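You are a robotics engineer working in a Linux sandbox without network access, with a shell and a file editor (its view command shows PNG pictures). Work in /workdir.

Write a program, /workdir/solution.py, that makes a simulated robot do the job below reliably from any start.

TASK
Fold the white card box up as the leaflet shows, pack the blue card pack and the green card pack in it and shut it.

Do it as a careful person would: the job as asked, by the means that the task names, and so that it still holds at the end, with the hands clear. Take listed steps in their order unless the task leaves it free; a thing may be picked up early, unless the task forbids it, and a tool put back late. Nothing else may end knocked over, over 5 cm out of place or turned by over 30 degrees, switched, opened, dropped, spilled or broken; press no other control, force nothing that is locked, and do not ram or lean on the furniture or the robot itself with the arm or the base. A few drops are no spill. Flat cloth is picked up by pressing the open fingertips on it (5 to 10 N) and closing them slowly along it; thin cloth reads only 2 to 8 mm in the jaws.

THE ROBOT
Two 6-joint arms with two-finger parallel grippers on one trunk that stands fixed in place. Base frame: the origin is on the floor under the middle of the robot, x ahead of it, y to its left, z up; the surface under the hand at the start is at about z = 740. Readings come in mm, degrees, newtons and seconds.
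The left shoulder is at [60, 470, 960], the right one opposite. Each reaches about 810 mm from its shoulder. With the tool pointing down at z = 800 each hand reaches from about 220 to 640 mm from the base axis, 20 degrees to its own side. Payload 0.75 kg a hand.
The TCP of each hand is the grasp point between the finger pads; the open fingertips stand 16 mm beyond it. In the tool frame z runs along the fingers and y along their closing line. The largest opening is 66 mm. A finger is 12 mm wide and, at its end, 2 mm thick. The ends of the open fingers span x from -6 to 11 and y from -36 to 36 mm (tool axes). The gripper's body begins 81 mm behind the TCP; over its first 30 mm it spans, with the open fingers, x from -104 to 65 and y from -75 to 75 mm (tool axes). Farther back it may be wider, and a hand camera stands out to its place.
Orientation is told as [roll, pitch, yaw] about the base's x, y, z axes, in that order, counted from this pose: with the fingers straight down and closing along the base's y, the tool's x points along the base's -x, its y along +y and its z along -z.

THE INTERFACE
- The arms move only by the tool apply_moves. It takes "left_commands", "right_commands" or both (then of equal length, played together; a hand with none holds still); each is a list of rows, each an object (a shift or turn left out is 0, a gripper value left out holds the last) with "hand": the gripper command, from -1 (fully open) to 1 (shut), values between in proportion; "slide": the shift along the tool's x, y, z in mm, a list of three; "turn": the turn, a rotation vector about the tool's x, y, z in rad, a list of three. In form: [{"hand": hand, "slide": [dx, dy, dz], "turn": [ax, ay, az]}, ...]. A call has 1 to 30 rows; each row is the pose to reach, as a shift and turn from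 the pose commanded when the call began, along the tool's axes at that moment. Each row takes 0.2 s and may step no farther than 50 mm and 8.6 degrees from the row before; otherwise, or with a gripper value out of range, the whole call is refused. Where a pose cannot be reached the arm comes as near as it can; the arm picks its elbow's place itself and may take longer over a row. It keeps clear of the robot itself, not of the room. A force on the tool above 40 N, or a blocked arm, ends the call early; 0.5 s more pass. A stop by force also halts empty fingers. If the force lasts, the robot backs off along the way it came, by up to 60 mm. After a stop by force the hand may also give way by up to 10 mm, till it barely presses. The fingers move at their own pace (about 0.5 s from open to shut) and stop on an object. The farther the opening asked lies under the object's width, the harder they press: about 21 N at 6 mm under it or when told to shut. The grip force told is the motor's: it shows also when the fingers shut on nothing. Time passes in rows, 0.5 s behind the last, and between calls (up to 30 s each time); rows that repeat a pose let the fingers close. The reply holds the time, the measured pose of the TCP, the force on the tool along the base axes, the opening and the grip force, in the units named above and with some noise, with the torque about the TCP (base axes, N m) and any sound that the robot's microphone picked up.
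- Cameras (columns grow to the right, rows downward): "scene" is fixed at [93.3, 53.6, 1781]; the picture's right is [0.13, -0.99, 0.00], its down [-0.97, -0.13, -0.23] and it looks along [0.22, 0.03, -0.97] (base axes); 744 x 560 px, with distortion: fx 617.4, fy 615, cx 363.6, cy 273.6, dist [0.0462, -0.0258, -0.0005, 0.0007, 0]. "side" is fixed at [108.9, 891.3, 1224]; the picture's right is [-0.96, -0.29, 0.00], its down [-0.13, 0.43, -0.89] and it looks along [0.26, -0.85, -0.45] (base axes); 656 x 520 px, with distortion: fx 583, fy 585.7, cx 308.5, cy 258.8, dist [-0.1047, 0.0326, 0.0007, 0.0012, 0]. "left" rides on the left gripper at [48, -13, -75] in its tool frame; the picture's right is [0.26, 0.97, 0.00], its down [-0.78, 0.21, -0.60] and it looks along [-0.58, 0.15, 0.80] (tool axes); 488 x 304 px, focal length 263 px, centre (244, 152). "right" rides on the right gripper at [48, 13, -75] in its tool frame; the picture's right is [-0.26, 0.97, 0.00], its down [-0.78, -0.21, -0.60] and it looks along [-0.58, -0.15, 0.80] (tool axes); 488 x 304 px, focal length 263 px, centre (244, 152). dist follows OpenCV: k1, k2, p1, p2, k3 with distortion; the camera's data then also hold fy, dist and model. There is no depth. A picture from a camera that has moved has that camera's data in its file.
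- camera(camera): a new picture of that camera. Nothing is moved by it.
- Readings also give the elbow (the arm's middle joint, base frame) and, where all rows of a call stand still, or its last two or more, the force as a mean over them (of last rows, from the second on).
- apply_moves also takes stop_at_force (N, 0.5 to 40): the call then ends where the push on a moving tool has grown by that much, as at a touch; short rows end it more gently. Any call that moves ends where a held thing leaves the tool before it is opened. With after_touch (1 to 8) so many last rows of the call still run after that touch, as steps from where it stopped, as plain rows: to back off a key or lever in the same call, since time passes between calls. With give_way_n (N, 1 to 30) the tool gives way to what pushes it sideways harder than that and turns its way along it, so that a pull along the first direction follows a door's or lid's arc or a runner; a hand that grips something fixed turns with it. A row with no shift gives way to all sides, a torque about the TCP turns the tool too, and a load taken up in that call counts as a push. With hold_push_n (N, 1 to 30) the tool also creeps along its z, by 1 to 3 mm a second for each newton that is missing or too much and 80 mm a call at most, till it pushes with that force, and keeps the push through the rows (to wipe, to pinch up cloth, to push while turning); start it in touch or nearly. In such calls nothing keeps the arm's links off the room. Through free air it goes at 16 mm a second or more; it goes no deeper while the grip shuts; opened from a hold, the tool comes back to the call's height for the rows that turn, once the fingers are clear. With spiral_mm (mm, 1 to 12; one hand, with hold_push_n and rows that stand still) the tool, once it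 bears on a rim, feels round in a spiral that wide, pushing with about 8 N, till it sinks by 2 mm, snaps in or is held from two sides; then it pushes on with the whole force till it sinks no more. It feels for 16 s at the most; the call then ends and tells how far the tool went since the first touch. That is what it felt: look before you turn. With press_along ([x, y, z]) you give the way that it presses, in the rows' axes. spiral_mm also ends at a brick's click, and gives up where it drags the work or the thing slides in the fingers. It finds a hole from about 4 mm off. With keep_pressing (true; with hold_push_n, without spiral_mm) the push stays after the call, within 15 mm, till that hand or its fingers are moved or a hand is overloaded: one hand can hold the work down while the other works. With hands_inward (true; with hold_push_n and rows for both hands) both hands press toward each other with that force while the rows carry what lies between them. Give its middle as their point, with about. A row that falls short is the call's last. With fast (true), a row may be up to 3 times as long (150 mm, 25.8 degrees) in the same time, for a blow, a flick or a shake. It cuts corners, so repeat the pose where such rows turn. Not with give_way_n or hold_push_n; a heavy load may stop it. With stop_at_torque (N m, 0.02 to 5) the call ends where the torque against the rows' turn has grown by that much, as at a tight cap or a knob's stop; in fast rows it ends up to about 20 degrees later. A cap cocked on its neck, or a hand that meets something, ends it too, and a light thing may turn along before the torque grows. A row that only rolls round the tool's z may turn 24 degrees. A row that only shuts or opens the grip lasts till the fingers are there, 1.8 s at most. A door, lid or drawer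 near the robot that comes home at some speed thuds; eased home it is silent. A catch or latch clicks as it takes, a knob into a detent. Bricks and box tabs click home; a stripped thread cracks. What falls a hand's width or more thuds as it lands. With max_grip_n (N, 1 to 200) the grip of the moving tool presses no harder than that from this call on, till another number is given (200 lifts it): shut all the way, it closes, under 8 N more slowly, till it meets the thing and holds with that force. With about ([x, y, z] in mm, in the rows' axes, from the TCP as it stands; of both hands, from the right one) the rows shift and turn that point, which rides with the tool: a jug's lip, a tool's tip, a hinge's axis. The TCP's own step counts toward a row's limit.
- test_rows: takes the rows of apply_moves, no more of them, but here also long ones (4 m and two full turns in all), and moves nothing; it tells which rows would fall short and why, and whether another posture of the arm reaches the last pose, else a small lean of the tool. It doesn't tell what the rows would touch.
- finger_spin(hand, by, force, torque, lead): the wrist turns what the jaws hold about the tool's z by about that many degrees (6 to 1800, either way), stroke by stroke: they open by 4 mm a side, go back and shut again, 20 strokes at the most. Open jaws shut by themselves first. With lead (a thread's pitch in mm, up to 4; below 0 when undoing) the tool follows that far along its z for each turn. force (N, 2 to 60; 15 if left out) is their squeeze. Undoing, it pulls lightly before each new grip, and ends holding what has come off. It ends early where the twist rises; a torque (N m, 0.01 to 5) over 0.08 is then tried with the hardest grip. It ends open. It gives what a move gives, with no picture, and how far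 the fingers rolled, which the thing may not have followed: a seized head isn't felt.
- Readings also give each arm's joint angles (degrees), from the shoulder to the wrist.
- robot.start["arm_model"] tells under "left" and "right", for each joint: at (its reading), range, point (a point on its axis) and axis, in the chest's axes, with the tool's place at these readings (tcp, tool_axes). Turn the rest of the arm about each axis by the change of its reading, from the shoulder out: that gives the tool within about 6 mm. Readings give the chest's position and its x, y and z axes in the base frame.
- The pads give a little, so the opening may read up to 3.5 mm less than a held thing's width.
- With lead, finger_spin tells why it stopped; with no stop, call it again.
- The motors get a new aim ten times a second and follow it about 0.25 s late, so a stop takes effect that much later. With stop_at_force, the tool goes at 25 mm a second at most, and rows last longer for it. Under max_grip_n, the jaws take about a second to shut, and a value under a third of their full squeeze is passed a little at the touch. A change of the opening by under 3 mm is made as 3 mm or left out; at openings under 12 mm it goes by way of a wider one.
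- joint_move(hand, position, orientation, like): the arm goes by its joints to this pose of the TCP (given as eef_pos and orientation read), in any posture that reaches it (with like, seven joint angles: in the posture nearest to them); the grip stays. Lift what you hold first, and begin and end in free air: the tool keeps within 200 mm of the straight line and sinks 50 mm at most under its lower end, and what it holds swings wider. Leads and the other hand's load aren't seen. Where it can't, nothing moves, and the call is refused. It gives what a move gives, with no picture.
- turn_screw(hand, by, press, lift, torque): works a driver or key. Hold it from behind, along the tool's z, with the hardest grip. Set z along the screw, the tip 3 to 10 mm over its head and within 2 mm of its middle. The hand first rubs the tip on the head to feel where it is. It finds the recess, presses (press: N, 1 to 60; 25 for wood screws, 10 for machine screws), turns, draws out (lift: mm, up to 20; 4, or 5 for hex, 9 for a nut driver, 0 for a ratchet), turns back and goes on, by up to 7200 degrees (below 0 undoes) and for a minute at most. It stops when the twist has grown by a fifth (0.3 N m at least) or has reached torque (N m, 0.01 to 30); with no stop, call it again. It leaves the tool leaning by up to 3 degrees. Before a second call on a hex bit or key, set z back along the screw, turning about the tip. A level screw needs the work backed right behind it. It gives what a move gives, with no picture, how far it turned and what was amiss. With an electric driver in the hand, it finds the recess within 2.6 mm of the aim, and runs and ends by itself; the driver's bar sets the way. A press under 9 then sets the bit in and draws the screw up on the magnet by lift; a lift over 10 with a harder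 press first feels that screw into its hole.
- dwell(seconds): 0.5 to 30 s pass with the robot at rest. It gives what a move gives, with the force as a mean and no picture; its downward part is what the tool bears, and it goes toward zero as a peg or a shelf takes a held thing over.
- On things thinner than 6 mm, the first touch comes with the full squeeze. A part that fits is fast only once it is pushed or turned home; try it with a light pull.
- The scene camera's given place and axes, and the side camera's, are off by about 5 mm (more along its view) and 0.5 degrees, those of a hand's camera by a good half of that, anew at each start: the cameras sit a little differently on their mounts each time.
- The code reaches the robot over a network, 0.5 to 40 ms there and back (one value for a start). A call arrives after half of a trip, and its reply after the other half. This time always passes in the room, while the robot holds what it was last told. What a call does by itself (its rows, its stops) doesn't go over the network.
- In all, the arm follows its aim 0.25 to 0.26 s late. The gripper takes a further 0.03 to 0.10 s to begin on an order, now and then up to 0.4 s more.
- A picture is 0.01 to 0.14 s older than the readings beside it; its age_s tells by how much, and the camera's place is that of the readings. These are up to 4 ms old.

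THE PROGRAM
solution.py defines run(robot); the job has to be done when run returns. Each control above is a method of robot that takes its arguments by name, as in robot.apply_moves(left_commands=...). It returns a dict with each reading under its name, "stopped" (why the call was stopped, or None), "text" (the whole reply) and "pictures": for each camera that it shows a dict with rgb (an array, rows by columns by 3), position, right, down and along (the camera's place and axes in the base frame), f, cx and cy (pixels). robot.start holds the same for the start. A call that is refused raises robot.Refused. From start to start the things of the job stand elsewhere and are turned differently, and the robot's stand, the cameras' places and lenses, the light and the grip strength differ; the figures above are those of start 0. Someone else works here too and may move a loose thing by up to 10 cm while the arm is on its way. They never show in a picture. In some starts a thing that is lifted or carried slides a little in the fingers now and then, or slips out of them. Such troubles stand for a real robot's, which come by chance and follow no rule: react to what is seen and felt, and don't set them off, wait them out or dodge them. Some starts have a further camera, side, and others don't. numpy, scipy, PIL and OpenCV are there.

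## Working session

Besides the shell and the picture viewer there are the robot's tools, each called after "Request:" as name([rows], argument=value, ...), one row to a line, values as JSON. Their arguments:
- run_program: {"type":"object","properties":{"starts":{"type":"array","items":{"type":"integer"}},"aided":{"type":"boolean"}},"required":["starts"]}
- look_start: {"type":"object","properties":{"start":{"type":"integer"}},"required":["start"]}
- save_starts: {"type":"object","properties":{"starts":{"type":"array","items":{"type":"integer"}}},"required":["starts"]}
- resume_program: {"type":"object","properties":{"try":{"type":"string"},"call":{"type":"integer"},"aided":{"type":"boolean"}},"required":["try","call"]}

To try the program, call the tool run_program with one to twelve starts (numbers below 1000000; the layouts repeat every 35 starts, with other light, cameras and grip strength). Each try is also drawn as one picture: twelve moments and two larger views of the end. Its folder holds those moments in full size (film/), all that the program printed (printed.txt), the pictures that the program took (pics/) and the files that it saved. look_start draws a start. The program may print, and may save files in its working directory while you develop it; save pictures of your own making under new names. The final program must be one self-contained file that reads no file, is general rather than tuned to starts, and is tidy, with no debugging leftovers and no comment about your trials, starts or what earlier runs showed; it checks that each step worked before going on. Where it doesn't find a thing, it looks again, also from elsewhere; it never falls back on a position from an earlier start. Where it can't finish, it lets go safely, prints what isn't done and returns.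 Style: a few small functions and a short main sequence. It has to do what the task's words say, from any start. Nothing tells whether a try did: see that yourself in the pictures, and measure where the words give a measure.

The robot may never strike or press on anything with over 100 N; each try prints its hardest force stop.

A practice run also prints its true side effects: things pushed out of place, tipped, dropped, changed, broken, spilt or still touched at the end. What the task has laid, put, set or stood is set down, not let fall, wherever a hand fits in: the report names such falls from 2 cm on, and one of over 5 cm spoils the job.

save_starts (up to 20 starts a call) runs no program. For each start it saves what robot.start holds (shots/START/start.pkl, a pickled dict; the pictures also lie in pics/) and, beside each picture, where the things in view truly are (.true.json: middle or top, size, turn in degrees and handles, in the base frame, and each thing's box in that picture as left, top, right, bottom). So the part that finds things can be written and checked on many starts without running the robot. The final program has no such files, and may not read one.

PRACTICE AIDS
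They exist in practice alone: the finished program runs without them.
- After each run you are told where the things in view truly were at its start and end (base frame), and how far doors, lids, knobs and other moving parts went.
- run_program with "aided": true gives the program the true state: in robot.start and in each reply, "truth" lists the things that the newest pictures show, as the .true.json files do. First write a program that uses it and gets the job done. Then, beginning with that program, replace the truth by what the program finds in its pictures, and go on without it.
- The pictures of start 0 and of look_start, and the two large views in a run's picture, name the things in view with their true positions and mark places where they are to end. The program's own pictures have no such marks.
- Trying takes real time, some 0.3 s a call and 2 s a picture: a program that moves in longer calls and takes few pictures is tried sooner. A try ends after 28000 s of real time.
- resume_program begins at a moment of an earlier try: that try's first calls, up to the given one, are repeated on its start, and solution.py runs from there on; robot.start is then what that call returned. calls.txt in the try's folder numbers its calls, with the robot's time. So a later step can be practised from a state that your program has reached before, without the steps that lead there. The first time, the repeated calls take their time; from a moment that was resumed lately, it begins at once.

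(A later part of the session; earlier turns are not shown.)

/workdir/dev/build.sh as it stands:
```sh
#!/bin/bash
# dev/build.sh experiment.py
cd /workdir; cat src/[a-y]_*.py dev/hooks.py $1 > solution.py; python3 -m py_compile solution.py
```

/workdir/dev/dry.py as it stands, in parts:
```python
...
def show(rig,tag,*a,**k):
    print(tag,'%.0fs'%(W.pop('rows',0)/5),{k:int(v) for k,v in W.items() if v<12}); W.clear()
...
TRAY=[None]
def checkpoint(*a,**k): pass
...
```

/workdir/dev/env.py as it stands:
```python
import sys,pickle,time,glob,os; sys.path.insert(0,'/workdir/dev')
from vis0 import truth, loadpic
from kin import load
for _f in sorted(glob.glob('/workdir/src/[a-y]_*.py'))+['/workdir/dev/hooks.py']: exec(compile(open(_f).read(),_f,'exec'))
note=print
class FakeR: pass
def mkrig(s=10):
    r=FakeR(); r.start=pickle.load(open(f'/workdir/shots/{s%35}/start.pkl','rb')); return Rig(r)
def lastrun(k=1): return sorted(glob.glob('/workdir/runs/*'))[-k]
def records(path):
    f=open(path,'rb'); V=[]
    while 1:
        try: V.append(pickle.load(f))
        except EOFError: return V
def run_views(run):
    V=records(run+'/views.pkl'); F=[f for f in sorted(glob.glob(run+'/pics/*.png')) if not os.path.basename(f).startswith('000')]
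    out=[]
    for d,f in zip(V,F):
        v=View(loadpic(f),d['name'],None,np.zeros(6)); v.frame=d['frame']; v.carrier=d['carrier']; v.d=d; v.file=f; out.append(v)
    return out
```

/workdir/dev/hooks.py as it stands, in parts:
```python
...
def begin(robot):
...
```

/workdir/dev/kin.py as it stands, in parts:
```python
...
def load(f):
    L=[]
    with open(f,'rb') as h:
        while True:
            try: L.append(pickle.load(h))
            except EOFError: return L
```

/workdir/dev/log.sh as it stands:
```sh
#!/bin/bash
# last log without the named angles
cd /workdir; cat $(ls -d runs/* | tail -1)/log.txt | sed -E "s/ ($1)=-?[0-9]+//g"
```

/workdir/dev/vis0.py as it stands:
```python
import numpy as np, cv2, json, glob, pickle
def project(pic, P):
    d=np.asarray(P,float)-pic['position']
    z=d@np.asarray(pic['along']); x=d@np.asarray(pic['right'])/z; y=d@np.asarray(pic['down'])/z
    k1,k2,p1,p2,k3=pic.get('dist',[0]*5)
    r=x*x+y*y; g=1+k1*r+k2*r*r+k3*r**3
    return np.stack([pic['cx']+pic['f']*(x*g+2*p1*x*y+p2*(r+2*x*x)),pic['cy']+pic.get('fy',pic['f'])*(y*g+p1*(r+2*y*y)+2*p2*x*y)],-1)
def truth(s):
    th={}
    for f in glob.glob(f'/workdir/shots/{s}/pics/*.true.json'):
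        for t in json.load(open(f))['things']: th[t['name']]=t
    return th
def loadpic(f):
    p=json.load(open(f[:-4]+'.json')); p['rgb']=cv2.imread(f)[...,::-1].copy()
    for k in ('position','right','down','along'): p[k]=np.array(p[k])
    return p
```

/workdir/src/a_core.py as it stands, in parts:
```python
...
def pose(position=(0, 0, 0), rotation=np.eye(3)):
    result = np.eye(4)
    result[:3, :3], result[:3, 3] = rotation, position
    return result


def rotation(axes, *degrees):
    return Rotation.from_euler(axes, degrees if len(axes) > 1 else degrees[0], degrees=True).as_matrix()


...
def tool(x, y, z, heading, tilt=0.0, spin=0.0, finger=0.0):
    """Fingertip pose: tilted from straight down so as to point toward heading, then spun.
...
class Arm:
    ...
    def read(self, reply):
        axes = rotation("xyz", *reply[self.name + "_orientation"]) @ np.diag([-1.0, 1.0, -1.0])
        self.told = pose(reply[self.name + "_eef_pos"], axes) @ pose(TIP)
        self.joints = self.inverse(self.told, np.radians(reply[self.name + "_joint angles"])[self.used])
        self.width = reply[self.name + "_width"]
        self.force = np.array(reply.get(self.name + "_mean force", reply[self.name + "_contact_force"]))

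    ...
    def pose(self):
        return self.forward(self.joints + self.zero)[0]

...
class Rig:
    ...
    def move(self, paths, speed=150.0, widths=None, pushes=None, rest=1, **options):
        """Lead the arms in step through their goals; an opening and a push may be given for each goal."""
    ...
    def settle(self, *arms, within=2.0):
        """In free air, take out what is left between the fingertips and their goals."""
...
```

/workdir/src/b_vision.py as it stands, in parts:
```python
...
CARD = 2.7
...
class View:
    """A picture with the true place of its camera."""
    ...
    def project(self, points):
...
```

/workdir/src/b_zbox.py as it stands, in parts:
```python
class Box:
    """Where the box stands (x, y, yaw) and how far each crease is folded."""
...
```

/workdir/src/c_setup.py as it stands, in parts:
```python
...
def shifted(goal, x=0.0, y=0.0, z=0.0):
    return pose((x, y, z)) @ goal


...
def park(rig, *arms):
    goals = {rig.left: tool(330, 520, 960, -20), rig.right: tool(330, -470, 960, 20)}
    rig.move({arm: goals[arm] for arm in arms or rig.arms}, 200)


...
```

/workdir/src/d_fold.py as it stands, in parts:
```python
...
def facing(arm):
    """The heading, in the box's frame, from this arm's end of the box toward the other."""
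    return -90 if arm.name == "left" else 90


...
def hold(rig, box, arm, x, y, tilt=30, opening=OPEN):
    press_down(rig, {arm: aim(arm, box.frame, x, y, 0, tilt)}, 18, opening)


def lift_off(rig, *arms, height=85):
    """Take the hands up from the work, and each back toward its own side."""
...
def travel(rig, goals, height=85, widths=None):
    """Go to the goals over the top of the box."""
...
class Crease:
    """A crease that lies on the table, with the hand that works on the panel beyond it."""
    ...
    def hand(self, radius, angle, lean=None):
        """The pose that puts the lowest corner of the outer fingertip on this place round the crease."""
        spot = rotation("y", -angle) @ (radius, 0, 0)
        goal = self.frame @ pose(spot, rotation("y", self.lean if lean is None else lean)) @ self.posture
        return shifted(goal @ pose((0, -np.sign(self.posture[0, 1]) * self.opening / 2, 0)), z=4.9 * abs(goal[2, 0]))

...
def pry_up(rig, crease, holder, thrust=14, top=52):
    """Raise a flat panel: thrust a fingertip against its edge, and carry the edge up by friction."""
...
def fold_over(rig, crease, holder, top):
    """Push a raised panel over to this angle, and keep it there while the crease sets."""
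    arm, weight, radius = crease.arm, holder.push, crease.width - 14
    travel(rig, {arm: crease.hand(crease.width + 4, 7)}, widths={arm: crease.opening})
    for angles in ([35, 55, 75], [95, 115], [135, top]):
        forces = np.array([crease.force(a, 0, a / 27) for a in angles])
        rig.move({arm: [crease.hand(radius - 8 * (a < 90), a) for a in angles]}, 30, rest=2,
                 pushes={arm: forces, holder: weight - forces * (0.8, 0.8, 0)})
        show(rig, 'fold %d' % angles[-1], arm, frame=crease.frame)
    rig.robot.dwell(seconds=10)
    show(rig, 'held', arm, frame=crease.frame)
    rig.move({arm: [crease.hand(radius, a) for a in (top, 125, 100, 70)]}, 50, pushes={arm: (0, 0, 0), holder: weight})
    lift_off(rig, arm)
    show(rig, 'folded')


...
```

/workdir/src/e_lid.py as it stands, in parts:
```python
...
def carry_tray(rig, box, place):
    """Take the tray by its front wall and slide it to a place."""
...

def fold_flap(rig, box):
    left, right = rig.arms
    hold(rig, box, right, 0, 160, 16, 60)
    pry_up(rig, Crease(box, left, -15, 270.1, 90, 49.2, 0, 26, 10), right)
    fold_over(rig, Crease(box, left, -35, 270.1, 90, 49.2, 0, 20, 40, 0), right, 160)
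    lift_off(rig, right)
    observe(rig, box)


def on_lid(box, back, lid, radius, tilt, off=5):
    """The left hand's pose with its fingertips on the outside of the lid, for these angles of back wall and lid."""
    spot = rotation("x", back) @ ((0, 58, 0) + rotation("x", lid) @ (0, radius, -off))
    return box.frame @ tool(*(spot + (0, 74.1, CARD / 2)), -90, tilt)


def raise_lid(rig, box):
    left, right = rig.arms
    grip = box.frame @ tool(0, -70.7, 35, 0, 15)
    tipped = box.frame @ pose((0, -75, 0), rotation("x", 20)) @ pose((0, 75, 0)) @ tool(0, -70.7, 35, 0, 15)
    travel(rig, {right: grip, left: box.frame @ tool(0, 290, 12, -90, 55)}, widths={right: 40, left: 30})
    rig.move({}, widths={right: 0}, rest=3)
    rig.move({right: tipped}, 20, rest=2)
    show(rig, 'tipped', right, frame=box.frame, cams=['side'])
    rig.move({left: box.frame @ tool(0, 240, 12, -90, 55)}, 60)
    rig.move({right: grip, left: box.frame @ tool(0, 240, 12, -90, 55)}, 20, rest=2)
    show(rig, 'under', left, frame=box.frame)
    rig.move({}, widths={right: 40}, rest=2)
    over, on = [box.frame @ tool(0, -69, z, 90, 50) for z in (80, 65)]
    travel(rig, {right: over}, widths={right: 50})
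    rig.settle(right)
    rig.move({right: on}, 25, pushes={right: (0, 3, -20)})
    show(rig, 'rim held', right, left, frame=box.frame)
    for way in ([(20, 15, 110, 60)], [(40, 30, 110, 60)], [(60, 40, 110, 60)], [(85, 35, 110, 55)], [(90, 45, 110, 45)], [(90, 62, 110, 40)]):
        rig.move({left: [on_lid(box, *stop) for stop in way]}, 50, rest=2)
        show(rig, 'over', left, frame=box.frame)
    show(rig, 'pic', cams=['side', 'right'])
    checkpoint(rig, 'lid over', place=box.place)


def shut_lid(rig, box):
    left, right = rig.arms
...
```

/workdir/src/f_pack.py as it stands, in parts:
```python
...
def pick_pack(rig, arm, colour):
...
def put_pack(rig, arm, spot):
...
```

Request:
resume_program(try="029_start10", call=305, aided=true)

```text
start 10: the program ran to its end; ended at 827 s after 64 calls; force stops 0; side effects: none; picture: runs/032_start10/film.png
truly, at the start (base frame, mm): white card box middle [325.0, 65.0, 741.0], turned -7.0 degrees; blue card pack middle [506.0, -212.0, 748.0], turned 19.0 degrees; white card box inside top [325.0, 67.0, 743.0], turned -7.0 degrees; green card pack middle [441.0, 472.0, 748.0], turned 21.0 degrees; white card box right lid wing middle [454.0, 256.0, 741.0], turned to 0.0 degrees (shut 90.0, open 0.0); white card box lid flap middle [362.0, 358.0, 741.0], turned to 0.0 degrees (shut 90.0, open 0.0); white card box lid middle [350.0, 265.0, 741.0], turned to -0.0 degrees (shut 90.0, open 0.0); white card box right back ear middle [452.0, 151.0, 741.0], turned to 0.0 degrees (shut 90.0, open 0.0); white card box front wall middle [312.0, -37.0, 741.0], turned to -0.0 degrees (shut 90.0, open 0.0); white card box wall top middle [308.0, -69.0, 741.0], turned to -0.0 degrees (shut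 90.0, open 0.0); white card box inner wall middle [305.0, -101.0, 741.0], turned to -0.0 degrees (shut 90.0, open 0.0); white card box left front ear middle [198.0, -20.0, 741.0], turned to -0.0 degrees (shut 90.0, open 0.0); white card box back wall middle [338.0, 168.0, 741.0], turned to -0.0 degrees (shut 90.0, open 0.0); white card box left lid wing middle [248.0, 281.0, 741.0], turned to 0.0 degrees (shut 90.0, open 0.0); white card box left side middle [211.0, 80.0, 741.0], turned to -0.0 degrees (shut 90.0, open 0.0); white card box right front ear middle [427.0, -48.0, 741.0], turned to -0.0 degrees (shut 90.0, open 0.0)
truly, at the end (base frame, mm): white card box middle [359.0, -11.0, 741.0], turned -1.0 degrees; blue card pack middle [395.0, -1.0, 751.0], turned 90.0 degrees; green card pack middle [327.0, -6.0, 751.0], turned -91.0 degrees; white card box wall top middle [358.0, -82.0, 800.0], turned to 74.5 degrees (shut 90.0, open 0.0); white card box front wall middle [358.0, -86.0, 771.0], turned to 89.7 degrees (shut 90.0, open 0.0); white card box inner wall middle [358.0, -79.0, 773.0], turned to 104.6 degrees (shut 90.0, open 0.0); white card box lid flap middle [358.0, -46.0, 867.0], turned to 100.7 degrees (shut 90.0, open 0.0); white card box lid middle [359.0, 18.0, 844.0], turned to 57.3 degrees (shut 90.0, open 0.0); white card box left lid wing middle [279.0, 2.0, 830.0], turned to 95.2 degrees (shut 90.0, open 0.0); white card box right lid wing middle [441.0, 0.0, 829.0], turned to 89.0 degrees (shut 90.0, open 0.0); white card box left side middle [272.0, -10.0, 771.0], turned to 89.6 degrees (shut 90.0, open 0.0); white card box right side middle [445.0, -13.0, 771.0], turned to 89.6 degrees (shut 90.0, open 0.0); white card box back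 wall middle [360.0, 67.0, 770.0], turned to 82.2 degrees (shut 90.0, open 0.0); white card box left back ear middle [302.0, 61.0, 771.0], turned to 89.1 degrees (shut 90.0, open 0.0); white card box right back ear middle [417.0, 59.0, 771.0], turned to 89.1 degrees (shut 90.0, open 0.0); leaflet middle [699.0, 121.0, 873.0], turned -93.0 degrees
truly, parts that move: white card box right lid wing turns from 90 (shut) to 0 (open) degrees: 0 at the start, 0 to 89 on the way, 89 at the end; white card box lid flap turns from 90 (shut) to 0 (open) degrees: 0 at the start, 0 to 103.4 on the way, 100.7 at the end; white card box lid turns from 90 (shut) to 0 (open) degrees: -0 at the start, -0.4 to 93.2 on the way, 57.3 at the end; white card box right back ear turns from 90 (shut) to 0 (open) degrees: 0 at the start, 0 to 90 on the way, 89.1 at the end; white card box front wall turns from 90 (shut) to 0 (open) degrees: -0 at the start, -0 to 90.5 on the way, 89.7 at the end; white card box wall top turns from 90 (shut) to 0 (open) degrees: -0 at the start, -0 to 75.7 on the way, 74.5 at the end; white card box inner wall turns from 90 (shut) to 0 (open) degrees: -0 at the start, -0 to 104.7 on the way, 104.6 at the end; white card box left front ear turns from 90 (shut) to 0 (open) degrees: -0 at the start, -0 to -0 on the way, -0 at the end
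```

```bash
cd /workdir && dev/log.sh 'SF|SN|eFF|eNF|eFB|eNB|F|rim|in'
```

```text
resumed /workdir/runs/029_start10/cp_693.7_329.2_354.7.pkl 0.19999999999998863
307 observe | box[356 -12 742] 0 t0 wN=95 flap=101
311 at pack R[ 505.8 -211.4    3.4] e[-0.2  0.6 -0.6] F[0 0 1] w66 | box[356 -12 742] 0 t0
312 gripped R[ 506.  -211.3    2.6] e[-0.   0.7 -1.4] F[-1 -1  2] w54 | box[356 -12 742] 0 t0
10.7
313 over spot R[392.1  -0.7  20.8] e[0.1 1.4 0.1] F[0 1 1] w54 | box[356 -12 742] 0 t0 wF=89 wN=95 flap=101
314 set R[390.1  -3.7   4.9] e[-1.9 -1.6 -1.8] F[-2 -2  6] w54 | box[356 -12 741] 0 t0 wF=89 wN=95 flap=101
317 put | box[357 -12 741] 0 t0 flap=101
[('blue card pack', [387.0, -1.0, 751.0], 90.0, 0), ('green card pack', [441.0, 472.0, 748.0], 21.0, 0)]
322 at pack L[440.2 471.2   4.7] e[-0.8 -0.8  0.7] F[1 0 1] w66 | box[357 -12 741] 0 t0 wF=89 wN=95 flap=101
323 gripped L[440. 472.   4.] e[-1. -0. -0.] F[1 0 3] w54 | box[357 -12 741] 0 t0 wF=89 wN=95 flap=101
10.7
327 over spot L[328.6  -1.3  21. ] e[0.6 0.8 0.3] F[ 1 -2 -3] w54 | box[357 -12 741] 0 t0 wF=89 wN=95 flap=101
328 set L[328.7  -2.    6.8] e[0.7 0.1 0.1] F[-1  1  1] w54 | box[357 -12 741] 0 t0 wF=89 wN=95 flap=101
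331 put | box[355 -12 741] 0 t0 wF=89 wN=95 flap=101
[('blue card pack', [392.0, -1.0, 751.0], 90.0, 0), ('green card pack', [323.0, -7.0, 751.0], -90.0, 0)]
334 observe | box[355 -12 741] 0 t0 wF=89 wN=95 flap=101
CHECKPOINT packed call 335 t 741.1
339 tipped R[ -1.2 -81.8  35.4] e[-1.2  1.1  1. ] F[ 1  2 -1] w9 | box[355 -16 764] 0 t18 B=-2 wF=89 wN=95 flap=101
341 under L[  2.4 240.4  12.8] e[2.4 0.4 0.8] F[-2  1  1] w30 | box[358 -12 741] -1 t0 B=10 lid=8 wF=89 wN=95 flap=101
344 rim held R[ -2.3 -68.3  64.9] e[-2.3  0.7 -0.1] F[-6 -8 23] w49 L[  2.9 240.6  12.8] e[2.9 0.6 0.8] F[-2  2  0] w30 | box[358 -12 741] -1 t0 B=10 lid=8 wF=89 wN=95 flap=101
345 over L[  2.1 222.1  81.8] e[2.1 0.5 1.7] F[ 2  0 -4] w30 | box[358 -12 741] -1 t0 B=25 lid=12 wF=89 wN=95 flap=101
346 over L[  1.1 162.5 141.6] e[1.1 1.6 1.4] F[ 0  1 -3] w30 | box[358 -12 741] -1 t0 B=52 lid=12 wF=89 wN=95 flap=101
347 over L[  1.7  90.8 160. ] e[ 1.7  1.8 -0.8] F[-2  3  1] w30 | box[358 -12 741] -1 t0 B=79 lid=10 wF=89 wN=95 flap=101
348 over L[  2.7  31.9 155. ] e[ 2.7  3.4 -1.9] F[-2  4  1] w30 | box[358 -12 741] -1 t0 B=90 lid=24 wF=89 wN=95 flap=101
349 over L[  3.    2.6 138.8] e[ 3.   2.7 -1.9] F[-3  4  1] w30 | box[358 -12 741] -1 t0 B=90 lid=42 wF=89 wN=95 flap=101
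350 over L[  2.6 -17.9 113.7] e[ 2.6  2.8 -1.8] F[-2  3  1] w30 | box[358 -12 741] -1 t0 B=90 lid=60 wF=89 wN=95 flap=101
352 pic | box[358 -12 741] -1 t0 B=90 lid=60 wF=89 wN=95 flap=101
CHECKPOINT lid over call 353 t 775.1
355 down L[  3.2 -28.7 101. ] e[ 3.2  3.6 -2.4] F[-3  4  1] w30 | box[359 -11 741] -1 t0 B=90 lid=69 wF=89 wN=95 flap=101
356 down L[  3.3 -34.1  86.5] e[ 3.3  3.2 -1.6] F[-3  4  2] w30 | box[359 -11 741] -1 t0 B=90 lid=77 wF=89 wN=95 flap=101
357 down L[  3.5 -37.8  70.4] e[ 3.5  2.5 -2. ] F[-2  4  2] w30 | box[359 -11 741] -1 t0 B=90 lid=86 wF=89 wN=95 flap=100
358 down L[  4.6 -40.1  63. ] e[4.6 0.9 0.7] F[-2  3  3] w30 | box[359 -11 741] -1 t0 B=90 lid=90 wF=89 wN=95 flap=100
359 press L[  3.9 -39.5  57.7] e[ 3.9  1.5 -4.6] F[ 2 -1  8] w29 | box[359 -11 741] -1 t0 B=90 lid=93 wF=89 wN=95 flap=101
360 press L[  4.1 -39.4  57.3] e[ 4.1  1.6 -5. ] F[ 2 -3 21] w29 | box[359 -11 741] -1 t0 B=90 lid=93 wF=89 wN=95 flap=101
363 free | box[359 -11 741] -1 t0 B=82 lid=57 wF=89 wN=95 flap=101
365 free | box[359 -11 741] -1 t0 B=82 lid=57 wF=89 wN=95 flap=101
367 free | box[359 -11 741] -1 t0 B=82 lid=57 wF=89 wN=95 flap=101
CHECKPOINT shut call 369 t 827.4
```

```bash
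cd /workdir && python3 - <<'E'
s=open('src/d_fold.py').read()
s=s.replace("for angles in ([35, 55, 75], [95, 115], [135, top]):","for angles in ([35, 55, 75], np.linspace(95, top, 4)):")
s=s.replace("for a in (top, 125, 100, 70)]","for a in np.linspace(top, top / 2, 4)]")
open('src/d_fold.py','w').write(s)
s=open('src/e_lid.py').read()
a=s.index('def fold_flap')
s=s[:a]+'''def fold_flap(rig, box):
    left, right = rig.arms
    crease = Crease(box, left, -15, 270.1, 90, 49.2, 0, 26, 10)
    hold(rig, box, right, 0, 150, 16, 60)
    pry_up(rig, crease, right)
    fold_over(rig, Crease(box, left, 0, 270.1, 90, 49.2, -90, 55, 0, 40), right, 110)
    lift_off(rig, right)
    observe(rig, box)


def on_lid(box, arm, tilt, back, lid, radius, flap=None):
    """Fingertips on the outside of the lid, or else of its flap, for these angles of the creases."""
    spot = np.array([0, radius, -5])
    if flap is not None:
        spot = (0, 138, 0) + rotation("x", flap) @ (0, radius, -3)
    spot = rotation("x", back) @ ((0, 58, 0) + rotation("x", lid) @ spot)
    return box.frame @ tool(*(spot + (0, 74.1, CARD / 2)), facing(arm), tilt)


def raise_lid(rig, box):
    left, right = rig.arms
    grip = box.frame @ tool(0, -70.7, 35, 0, 15)
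    tipped = box.frame @ pose((0, -75, 0), rotation("x", 20)) @ pose((0, 75, 0)) @ tool(0, -70.7, 35, 0, 15)
    travel(rig, {right: grip, left: box.frame @ tool(0, 320, 12, -90, 55)}, widths={right: 40, left: 50})
    rig.move({}, widths={right: 0}, rest=3)
    rig.move({right: tipped}, 20, rest=2)
    show(rig, 'tipped', right, frame=box.frame)
    rig.move({left: box.frame @ tool(0, 240, 12, -90, 55)}, 60)
    rig.move({right: grip}, 20, rest=2)
    show(rig, 'under', left, frame=box.frame)
    rig.move({}, widths={right: 40}, rest=2)
    over, on = [box.frame @ tool(0, -69, z, 90, 50) for z in (80, 65)]
    travel(rig, {right: over}, widths={right: 50})
    rig.settle(right)
    rig.move({right: on}, 25, pushes={right: (0, 3, -20)})
    show(rig, 'rim held', right, left, frame=box.frame)
    for way in ([(60, 20, 15), (60, 40, 30), (60, 60, 40)], [(55, 85, 35), (45, 90, 45)]):
        rig.move({left: [on_lid(box, left, *stop, 110) for stop in way]}, 50, rest=2)
        show(rig, 'over', left, frame=box.frame)
    rig.robot.dwell(seconds=6)
    show(rig, 'pic', cams=['side', 'right'])
    checkpoint(rig, 'lid over', place=box.place)


def shut_lid(rig, box):
    left, right = rig.arms
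    rig.move({right: [right.goal, shifted(right.goal, y=-45, z=20), on_lid(box, right, 50, 90, 45, 50, 15)]}, 60, pushes={right: (0, 0, 0)})
    show(rig, 'right up', right, frame=box.frame)
    rig.move({left: on_lid(box, left, 50, 90, 56, 110)}, 40)
    rig.move({right: [on_lid(box, right, 50, 90, 54, 28, flap) for flap in (40, 70)]}, 30, rest=2)
    show(rig, 'on flap', right, frame=box.frame)
    rig.move({left: [on_lid(box, left, 50, 90, 48, 100), box.frame @ tool(0, 90, 70, -90, 55), box.frame @ tool(0, 90, 48, -90, 55), box.frame @ tool(0, 78, 48, -90, 55)]}, 80, rest=2)
    show(rig, 'backstop', left, frame=box.frame, cams=['side'])
    for lid, flap, push in ((56, 88, 2), (58, 106, 4), (68, 106, 4), (77, 102, 3)):
        rig.move({right: on_lid(box, right, 55, 90, lid, 28, flap)}, 20, pushes={right: (0, push, 0), left: (0, -push, 0)}, rest=2)
        show(rig, 'tuck', right, left, frame=box.frame)
    rig.move({right: [shifted(right.goal, y=-15, z=5), shifted(right.goal, y=-15, z=50)]}, 50, pushes={right: (0, 0, 0), left: (0, 0, 0)})
    show(rig, 'released', right, frame=box.frame, cams=['side'])
    rig.move({right: [on_lid(box, right, 40, 90, lid, 115) for lid in (62, 80, 91)]}, 30, rest=2)
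    show(rig, 'down', right, frame=box.frame)
    rig.move({}, pushes={right: (0, 0, -8)}, rest=4)
    show(rig, 'press', right, frame=box.frame)
    rig.robot.dwell(seconds=8)
    lift_off(rig, left, right, height=120)
    for _ in range(3):
        show(rig, 'free')
        rig.robot.dwell(seconds=20)
    show(rig, 'free', cams=['side'])
'''
open('src/e_lid.py','w').write(s)
s=open('src/d_fold.py').read()
s=s.replace("-np.sign(self.posture[0, 1]) * self.opening / 2","-round(self.posture[0, 1]) * self.opening / 2")
open('src/d_fold.py','w').write(s)
E
cat > dev/x6.py <<'E'
observe = true_observe; find_pack = true_pack
def run(robot):
    rig, st = begin(robot); L, R = rig.arms
    rig.offset = np.array([4, 1.9, 0]); box = Box(st['place']); observe(rig, box)
    fold_flap(rig, box)
    park(rig, L); carry_tray(rig, box, (358, -10, 0))
    for arm, colour, x in ((R, 'blue', 32), (L, 'green', -32)):
        pick_pack(rig, arm, colour); put_pack(rig, arm, box.frame @ tool(x, 8, CARD + 4, facing(arm))); park(rig, arm)
    observe(rig, box)
    checkpoint(rig, 'packed', place=box.place)
    raise_lid(rig, box); shut_lid(rig, box)
    checkpoint(rig, 'shut', place=box.place)
E
cat > tmp/d5.py <<'E'
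exec(open('/workdir/dev/dry.py').read())
box=Box((355,-190,-8)); park(rig); show(rig,'park'); TRAY[0]=box; fold_flap(rig,box); TRAY[0]=None
box=Box((358,-10,0)); park(rig); show(rig,'park')
raise_lid(rig,box); shut_lid(rig,box)
E
python3 tmp/d5.py; dev/build.sh dev/x6.py
```

```text
park 3s {}
beside 13s {'Rtray': 8}
pry 0 2s {'Rtray': 8}
pry 21 3s {'hands': 4, 'Rtray': 8}
pry 52 3s {'hands': 1, 'Rtray': 8}
pried 2s {'hands': 1, 'Rtray': 8}
fold 75 7s {'Ljump': -26, 'Lwrist': 5, 'hands': 7, 'Ltable': 8, 'Rtray': 8}
fold 110 2s {'Rtray': 8}
held 0s {}
folded 4s {'Rtray': 8}
observe 3s {'Rtray': 8}
park 4s {}
tipped 7s {'Ltable': 9}
under 4s {'Ltable': 9}
rim held 7s {'Rjump': 1, 'Rwrist': 10, 'Ltable': 9}
over 6s {}
over 3s {}
pic 0s {}
right up 5s {}
on flap 4s {}
backstop 3s {}
tuck 2s {}
tuck 2s {}
tuck 2s {}
tuck 2s {}
released 2s {}
down 5s {}
press 2s {}
free 3s {}
free 0s {}
free 0s {}
free 0s {}
```

```bash
cd /workdir && python3 - <<'E'
s=open('src/e_lid.py').read()
a=s.index('def fold_flap'); b=s.index('def on_lid')
s=s[:a]+'''def get_under(rig, box, y):
    """Tip the tray by its front wall, and let the lid come down on the left fingers."""
    left, right = rig.arms
    grip, tipped = [box.frame @ pose((0, -75, 0), rotation("x", angle)) @ tool(0, 4.3, 35, 0, 15) for angle in (0, 20)]
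    travel(rig, {right: grip, left: box.frame @ tool(0, 335, 12, -90, 52)}, widths={right: 40, left: 50})
    rig.move({}, widths={right: 0}, rest=3)
    rig.move({right: tipped}, 20, rest=2)
    show(rig, 'tipped', right, frame=box.frame)
    rig.move({left: box.frame @ tool(0, y, 10, -90, 52)}, 60)
    rig.move({right: grip}, 20, rest=2)
    show(rig, 'under', left, frame=box.frame)
    rig.move({}, widths={right: 40}, rest=2)


def fold_flap(rig, box):
    left, right = rig.arms
    get_under(rig, box, 305)
    hold(rig, box, right, 0, 150, 16, 60)
    show(rig, 'held', left, frame=box.frame)
    rig.move({left: [on_lid(box, left, 58, 0, 0, 38, flap) for flap in (35, 60, 85, 115)]}, 30, pushes={left: (0, -4, 0)})
    rig.robot.dwell(seconds=8)
    show(rig, 'flap', left, frame=box.frame)
    rig.move({left: on_lid(box, left, 55, 0, 0, 45, 35)}, pushes={left: (0, 0, 0)})
    lift_off(rig, left, right)
    observe(rig, box)


'''+s[b:]
a=s.index('    grip = box.frame @ tool(0, -70.7, 35, 0, 15)\n    tipped'); b=s.index('    over, on = [box.frame @ tool(0, -69')
s=s[:a]+"    get_under(rig, box, 240)\n"+s[b:]
open('src/e_lid.py','w').write(s)
E
python3 tmp/d5.py | head -8; dev/build.sh dev/x6.py
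```

```text
park 3s {}
tipped 8s {'Rjump': -32, 'Rwrist': 5, 'Rtray': 0}
under 3s {'Rtray': 0, 'Rjump': -32, 'Rwrist': 8}
held 8s {'Rtray': 8}
flap 3s {'Rtray': 8}
observe 5s {'Rtray': 8}
park 4s {}
tipped 7s {}
```

Request:
resume_program(try="028_start10", call=274, aided=true)

```text
start 10: the program crashed; ended at 665 s after 18 calls; force stops 1, the hardest at 48 N; side effects: order box roll is still touched; picture: runs/033_start10/film.png
truly, at the start (base frame, mm): white card box middle [325.0, 65.0, 741.0], turned -7.0 degrees; blue card pack middle [506.0, -212.0, 748.0], turned 19.0 degrees; white card box inside top [325.0, 67.0, 743.0], turned -7.0 degrees; green card pack middle [441.0, 472.0, 748.0], turned 21.0 degrees; white card box right lid wing middle [454.0, 256.0, 741.0], turned to 0.0 degrees (shut 90.0, open 0.0); white card box lid flap middle [362.0, 358.0, 741.0], turned to 0.0 degrees (shut 90.0, open 0.0); white card box lid middle [350.0, 265.0, 741.0], turned to -0.0 degrees (shut 90.0, open 0.0); white card box right back ear middle [452.0, 151.0, 741.0], turned to 0.0 degrees (shut 90.0, open 0.0); white card box front wall middle [312.0, -37.0, 741.0], turned to -0.0 degrees (shut 90.0, open 0.0); white card box wall top middle [308.0, -69.0, 741.0], turned to -0.0 degrees (shut 90.0, open 0.0); white card box inner wall middle [305.0, -101.0, 741.0], turned to -0.0 degrees (shut 90.0, open 0.0); white card box left front ear middle [198.0, -20.0, 741.0], turned to -0.0 degrees (shut 90.0, open 0.0); white card box back wall middle [338.0, 168.0, 741.0], turned to -0.0 degrees (shut 90.0, open 0.0); white card box left lid wing middle [248.0, 281.0, 741.0], turned to 0.0 degrees (shut 90.0, open 0.0); white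 card box left side middle [211.0, 80.0, 741.0], turned to -0.0 degrees (shut 90.0, open 0.0); white card box right front ear middle [427.0, -48.0, 741.0], turned to -0.0 degrees (shut 90.0, open 0.0)
truly, at the end (base frame, mm): white card box middle [344.0, -244.0, 742.0], turned -8.0 degrees; blue card pack middle [506.0, -212.0, 748.0], turned 19.0 degrees; white card box inside top [345.0, -242.0, 743.0], turned -8.0 degrees; green card pack middle [441.0, 472.0, 748.0], turned 21.0 degrees; white card box wall top middle [334.0, -315.0, 800.0], turned to 81.7 degrees (shut 90.0, open 0.0); white card box front wall middle [334.0, -318.0, 771.0], turned to 89.6 degrees (shut 90.0, open 0.0); white card box inner wall middle [335.0, -311.0, 772.0], turned to 97.5 degrees (shut 90.0, open 0.0); white card box right front ear middle [391.0, -323.0, 771.0], turned to 89.6 degrees (shut 90.0, open 0.0); white card box right side middle [430.0, -257.0, 771.0], turned to 88.9 degrees (shut 90.0, open 0.0); white card box left side middle [259.0, -232.0, 771.0], turned to 91.3 degrees (shut 90.0, open 0.0); white card box left back ear middle [299.0, -165.0, 770.0], turned to 88.5 degrees (shut 90.0, open 0.0); white card box right back ear middle [412.0, -179.0, 772.0], turned to 82.0 degrees (shut 90.0, open 0.0); white card box back wall middle [359.0, -142.0, 742.0], turned to -0.2 degrees (shut 90.0, open 0.0); white card box lid middle [373.0, -45.0, 742.0], turned to -0.2 degrees (shut 90.0, open 0.0); white card box left lid wing middle [295.0, -30.0, 764.0], turned to 95.2 degrees (shut 90.0, open 0.0); white card box right lid wing middle [455.0, -53.0, 764.0], turned to 89.0 degrees (shut 90.0, open 0.0)
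truly, parts that move: white card box right lid wing turns from 90 (shut) to 0 (open) degrees: 0 at the start, 0 to 89.1 on the way, 89 at the end; white card box lid flap turns from 90 (shut) to 0 (open) degrees: 0 at the start, 0 to 1.8 on the way, 1.1 at the end; white card box lid turns from 90 (shut) to 0 (open) degrees: -0 at the start, -0.5 to 2.7 on the way, -0.2 at the end; white card box right back ear turns from 90 (shut) to 0 (open) degrees: 0 at the start, 0 to 82.5 on the way, 82 at the end; white card box front wall turns from 90 (shut) to 0 (open) degrees: -0 at the start, -0 to 89.8 on the way, 89.6 at the end; white card box wall top turns from 90 (shut) to 0 (open) degrees: -0 at the start, -0 to 81.7 on the way, 81.7 at the end; white card box inner wall turns from 90 (shut) to 0 (open) degrees: -0 at the start, -0 to 103.6 on the way, 97.5 at the end; white card box left front ear turns from 90 (shut) to 0 (open) degrees: -0 at the start, -0 to -0 on the way, -0 at the end
Traceback (most recent call last):
  File "solution.py", line 989, in run
    park(rig, L); carry_tray(rig, box, (358, -10, 0))
                  ~~~~~~~~~~^^^^^^^^^^^^^^^^^^^^^^^^^
  File "solution.py", line 763, in carry_tray
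    travel(rig, {right: box.frame @ grip}, widths={right: 40})
    ~~~~~~^^^^^^^^^^^^^^^^^^^^^^^^^^^^^^^^^^^^^^^^^^^^^^^^^^^^
  File "solution.py", line 557, in travel
    rig.move({arm: [above(arm.goal), above(goal), goal] for arm, goal in goals.items()}, widths=widths)
    ~~~~~~~~^^^^^^^^^^^^^^^^^^^^^^^^^^^^^^^^^^^^^^^^^^^^^^^^^^^^^^^^^^^^^^^^^^^^^^^^^^^^^^^^^^^^^^^^^^^
  File "solution.py", line 177, in move
    self.send({arm: rows[first:first + 30] for arm, rows in steps.items()}, options)
    ~~~~~~~~~^^^^^^^^^^^^^^^^^^^^^^^^^^^^^^^^^^^^^^^^^^^^^^^^^^^^^^^^^^^^^^^^^^^^^^^
  File "solution.py", line 944, in send
    ok = _send(rig, *a)
  File "solution.py", line 196, in send
    raise Failed(reply["stopped"])
<run_path>.Failed: stopped in row 19 (right hand): the force on the tool passed its limit at 48 N (the readings are from after the stop); the commanded pose is now the measured one
```

```bash
cd /workdir && dev/log.sh 'SF|SN|eFF|eNF|eFB|eNB|F|rim|in'
```

```text
resumed /workdir/runs/028_start10/cp_620.4_321.2_407.5.pkl 0.20000000000004547
276 observe | box[ 353 -187  742] -7 t0 wN=95
279 tipped R[ -0.4 -79.2  36.6] e[-0.4  3.8  2.3] F[ 2  2 -2] w8 | box[ 353 -188  770] -8 t20 B=-2 wN=95
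   !! call 281 ["right hand out of reach, approached as far as the arm can: row 1 (row 1: the arm can't take that pose from this posture; short by 5.0 mm and 4.0 degrees)"]
281 under L[  1.4 305.8  11. ] e[1.4 0.8 1. ] F[-2  2  1] w49 | box[ 352 -190  767] -8 t19 wF=89 wN=95
284 held L[  1.4 305.8  10.8] e[1.4 0.8 0.8] F[-2  1  1] w50 | box[ 348 -199  742] -8 t0 B=2 lid=3 wF=89 wN=95 flap=2
286 flap L[ -4.1 249.5  38.2] e[-4.1 -7.2  1.1] F[-3  1  2] w50 | box[ 336 -253  747] -8 t4 B=2 lid=2 wF=89 wN=95 flap=2
290 observe | box[ 336 -252  742] -8 t0 wF=89 flap=1
   !! call 292 ['stopped in row 19 (right hand): the force on the tool passed its limit at 48 N (the readings are from after the stop); the commanded pose is now the measured one']
```

```bash
cd /workdir && python3 - <<'E'
exec(open('dev/env.py').read())
P=[]
for s in range(35):
    st=pickle.load(open(f'shots/{s}/start.pkl','rb')); p=st['pictures']['scene']
    v=View(p,'scene',None,np.zeros(6))
    print(s,np.array(p['position']).astype(int),p['rgb'].shape[:2],int(p['f']),'side' in st['pictures'] and np.array(st['pictures']['side']['position']).astype(int), v.project(np.array([[400,-450,740],[400,570,740],[250,0,740.]])).astype(int).tolist())
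rig=mkrig(10); print(np.degrees(rig.left.limits),np.degrees(rig.right.limits))
E
```

```text
0 [  93   53 1781] (560, 744) 617 [ 108  891 1224] [[678, 274], [95, 202], [406, 326]]
1 [ 100  224 1763] (560, 744) 606 [ 245  921 1060] [[517, 110], [73, 481], [401, 315]]
2 [ 120  -24 1753] (560, 744) 585 [ 614  949 1254] [[675, 506], [248, 107], [406, 370]]
3 [ -48  119 2106] (560, 744) 761 [ 150  909 1182] [[615, 190], [80, 281], [398, 306]]
4 [  663 -1184  1892] (560, 744) 761 [ 109 1018 1186] [[330, 509], [441, 199], [326, 324]]
5 [  71  114 1847] (560, 744) 625 [ 673  963 1053] [[622, 217], [76, 324], [405, 341]]
6 [ 239  372 2140] (560, 744) 740 [-163 -927 1401] [[423, 42], [241, 524], [422, 262]]
7 [ 133  325 1806] (560, 744) 605 [ 213 -804 1077] [[424, 15], [152, 485], [388, 235]]
8 [ 154  105 1827] (560, 744) 610 [   56 -1069  1384] [[668, 269], [104, 276], [421, 354]]
9 [ 434  117 1912] (560, 744) 526 [  214 -1232  1231] [[104, 325], [563, 270], [301, 234]]
10 [  67    6 1778] (560, 744) 622 [ 633 -716 1094] [[702, 411], [151, 192], [409, 387]]
11 [  37  339 2158] (560, 744) 761 [ 165 -703 1207] [[547, 30], [141, 355], [427, 224]]
12 [  70  172 1843] (560, 744) 578 [ 279 -935 1080] [[483, 96], [81, 422], [369, 284]]
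13 [ 128  168 1822] (560, 744) 568 [ 700 -638 1274] [[656, 234], [138, 298], [442, 337]]
14 [ 118  -81 1756] (560, 744) 588 [   19 -1022  1307] [[648, 473], [219, 95], [381, 349]]
15 [ -25  276 1747] (560, 744) 685 [ 602  864 1241] [[552, 89], [24, 431], [402, 292]]
16 [  55  126 1835] (560, 744) 719 [ 615 -771 1109] [[697, 227], [58, 292], [431, 347]]
17 [ 297   39 1815] (560, 744) 581 [ 100 -766 1127] [[625, 453], [161, 147], [366, 381]]
18 [ 392  117 1810] (560, 744) 556 [  125 -1038  1245] [[75, 417], [588, 248], [282, 267]]
19 [ 107  303 1735] (560, 744) 668 [ 114  845 1253] [[485, 62], [72, 555], [406, 299]]
20 [ 112  212 1808] (560, 744) 733 [ 467 -668 1233] [[720, 158], [72, 341], [475, 329]]
21 [  29  145 1770] (560, 744) 570 [ 208  966 1169] [[642, 273], [112, 337], [427, 377]]
22 [  50  195 1812] (560, 744) 552 [ 205 -819 1078] [[569, 227], [106, 417], [413, 369]]
23 [ -68  139 2094] (560, 744) 761 [ 116  961 1160] [[667, 284], [123, 302], [433, 370]]
24 [  77   38 1843] (560, 744) 657 [ 611  876 1243] [[649, 241], [60, 230], [387, 322]]
25 [  18  248 2132] (560, 744) 761 [-149 -562 1269] [[612, 180], [119, 381], [436, 335]]
26 [ 697 -513 1526] (560, 744) 510 [ -53  354 2163] [[207, 532], [487, 163], [308, 284]]
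27 [  51  156 2223] (560, 744) 761 [  119 -1202  1237] [[612, 185], [115, 304], [415, 308]]
28 [  60   36 1793] (560, 744) 591 [ 157  994 1181] [[668, 304], [129, 188], [406, 329]]
29 [  58   50 1739] (560, 744) 611 [ 291  992 1105] [[726, 388], [151, 204], [430, 384]]
30 [ 147   24 1826] (560, 744) 563 [ 179 -765 1272] [[644, 381], [146, 224], [392, 382]]
31 [ -63   17 2093] (560, 744) 761 [ 232 -713 1168] [[680, 386], [146, 256], [416, 404]]
32 [ 241  172 2163] (560, 744) 761 [  143 -1006  1388] [[665, 199], [135, 322], [452, 331]]
33 [-100  389 2138] (560, 744) 761 [ 412 -765 1231] [[546, 114], [125, 390], [420, 283]]
34 [ 478   39 1794] (560, 744) 556 [ 150 -747 1135] [[109, 276], [650, 326], [353, 221]]
[[-175. -104.    2. -175. -105. -175.]
 [ 175.   70.  178.  175.  126.  175.]] [[-175. -104.    2. -175. -105. -175.]
 [ 175.   70.  178.  175.  126.  175.]]
```

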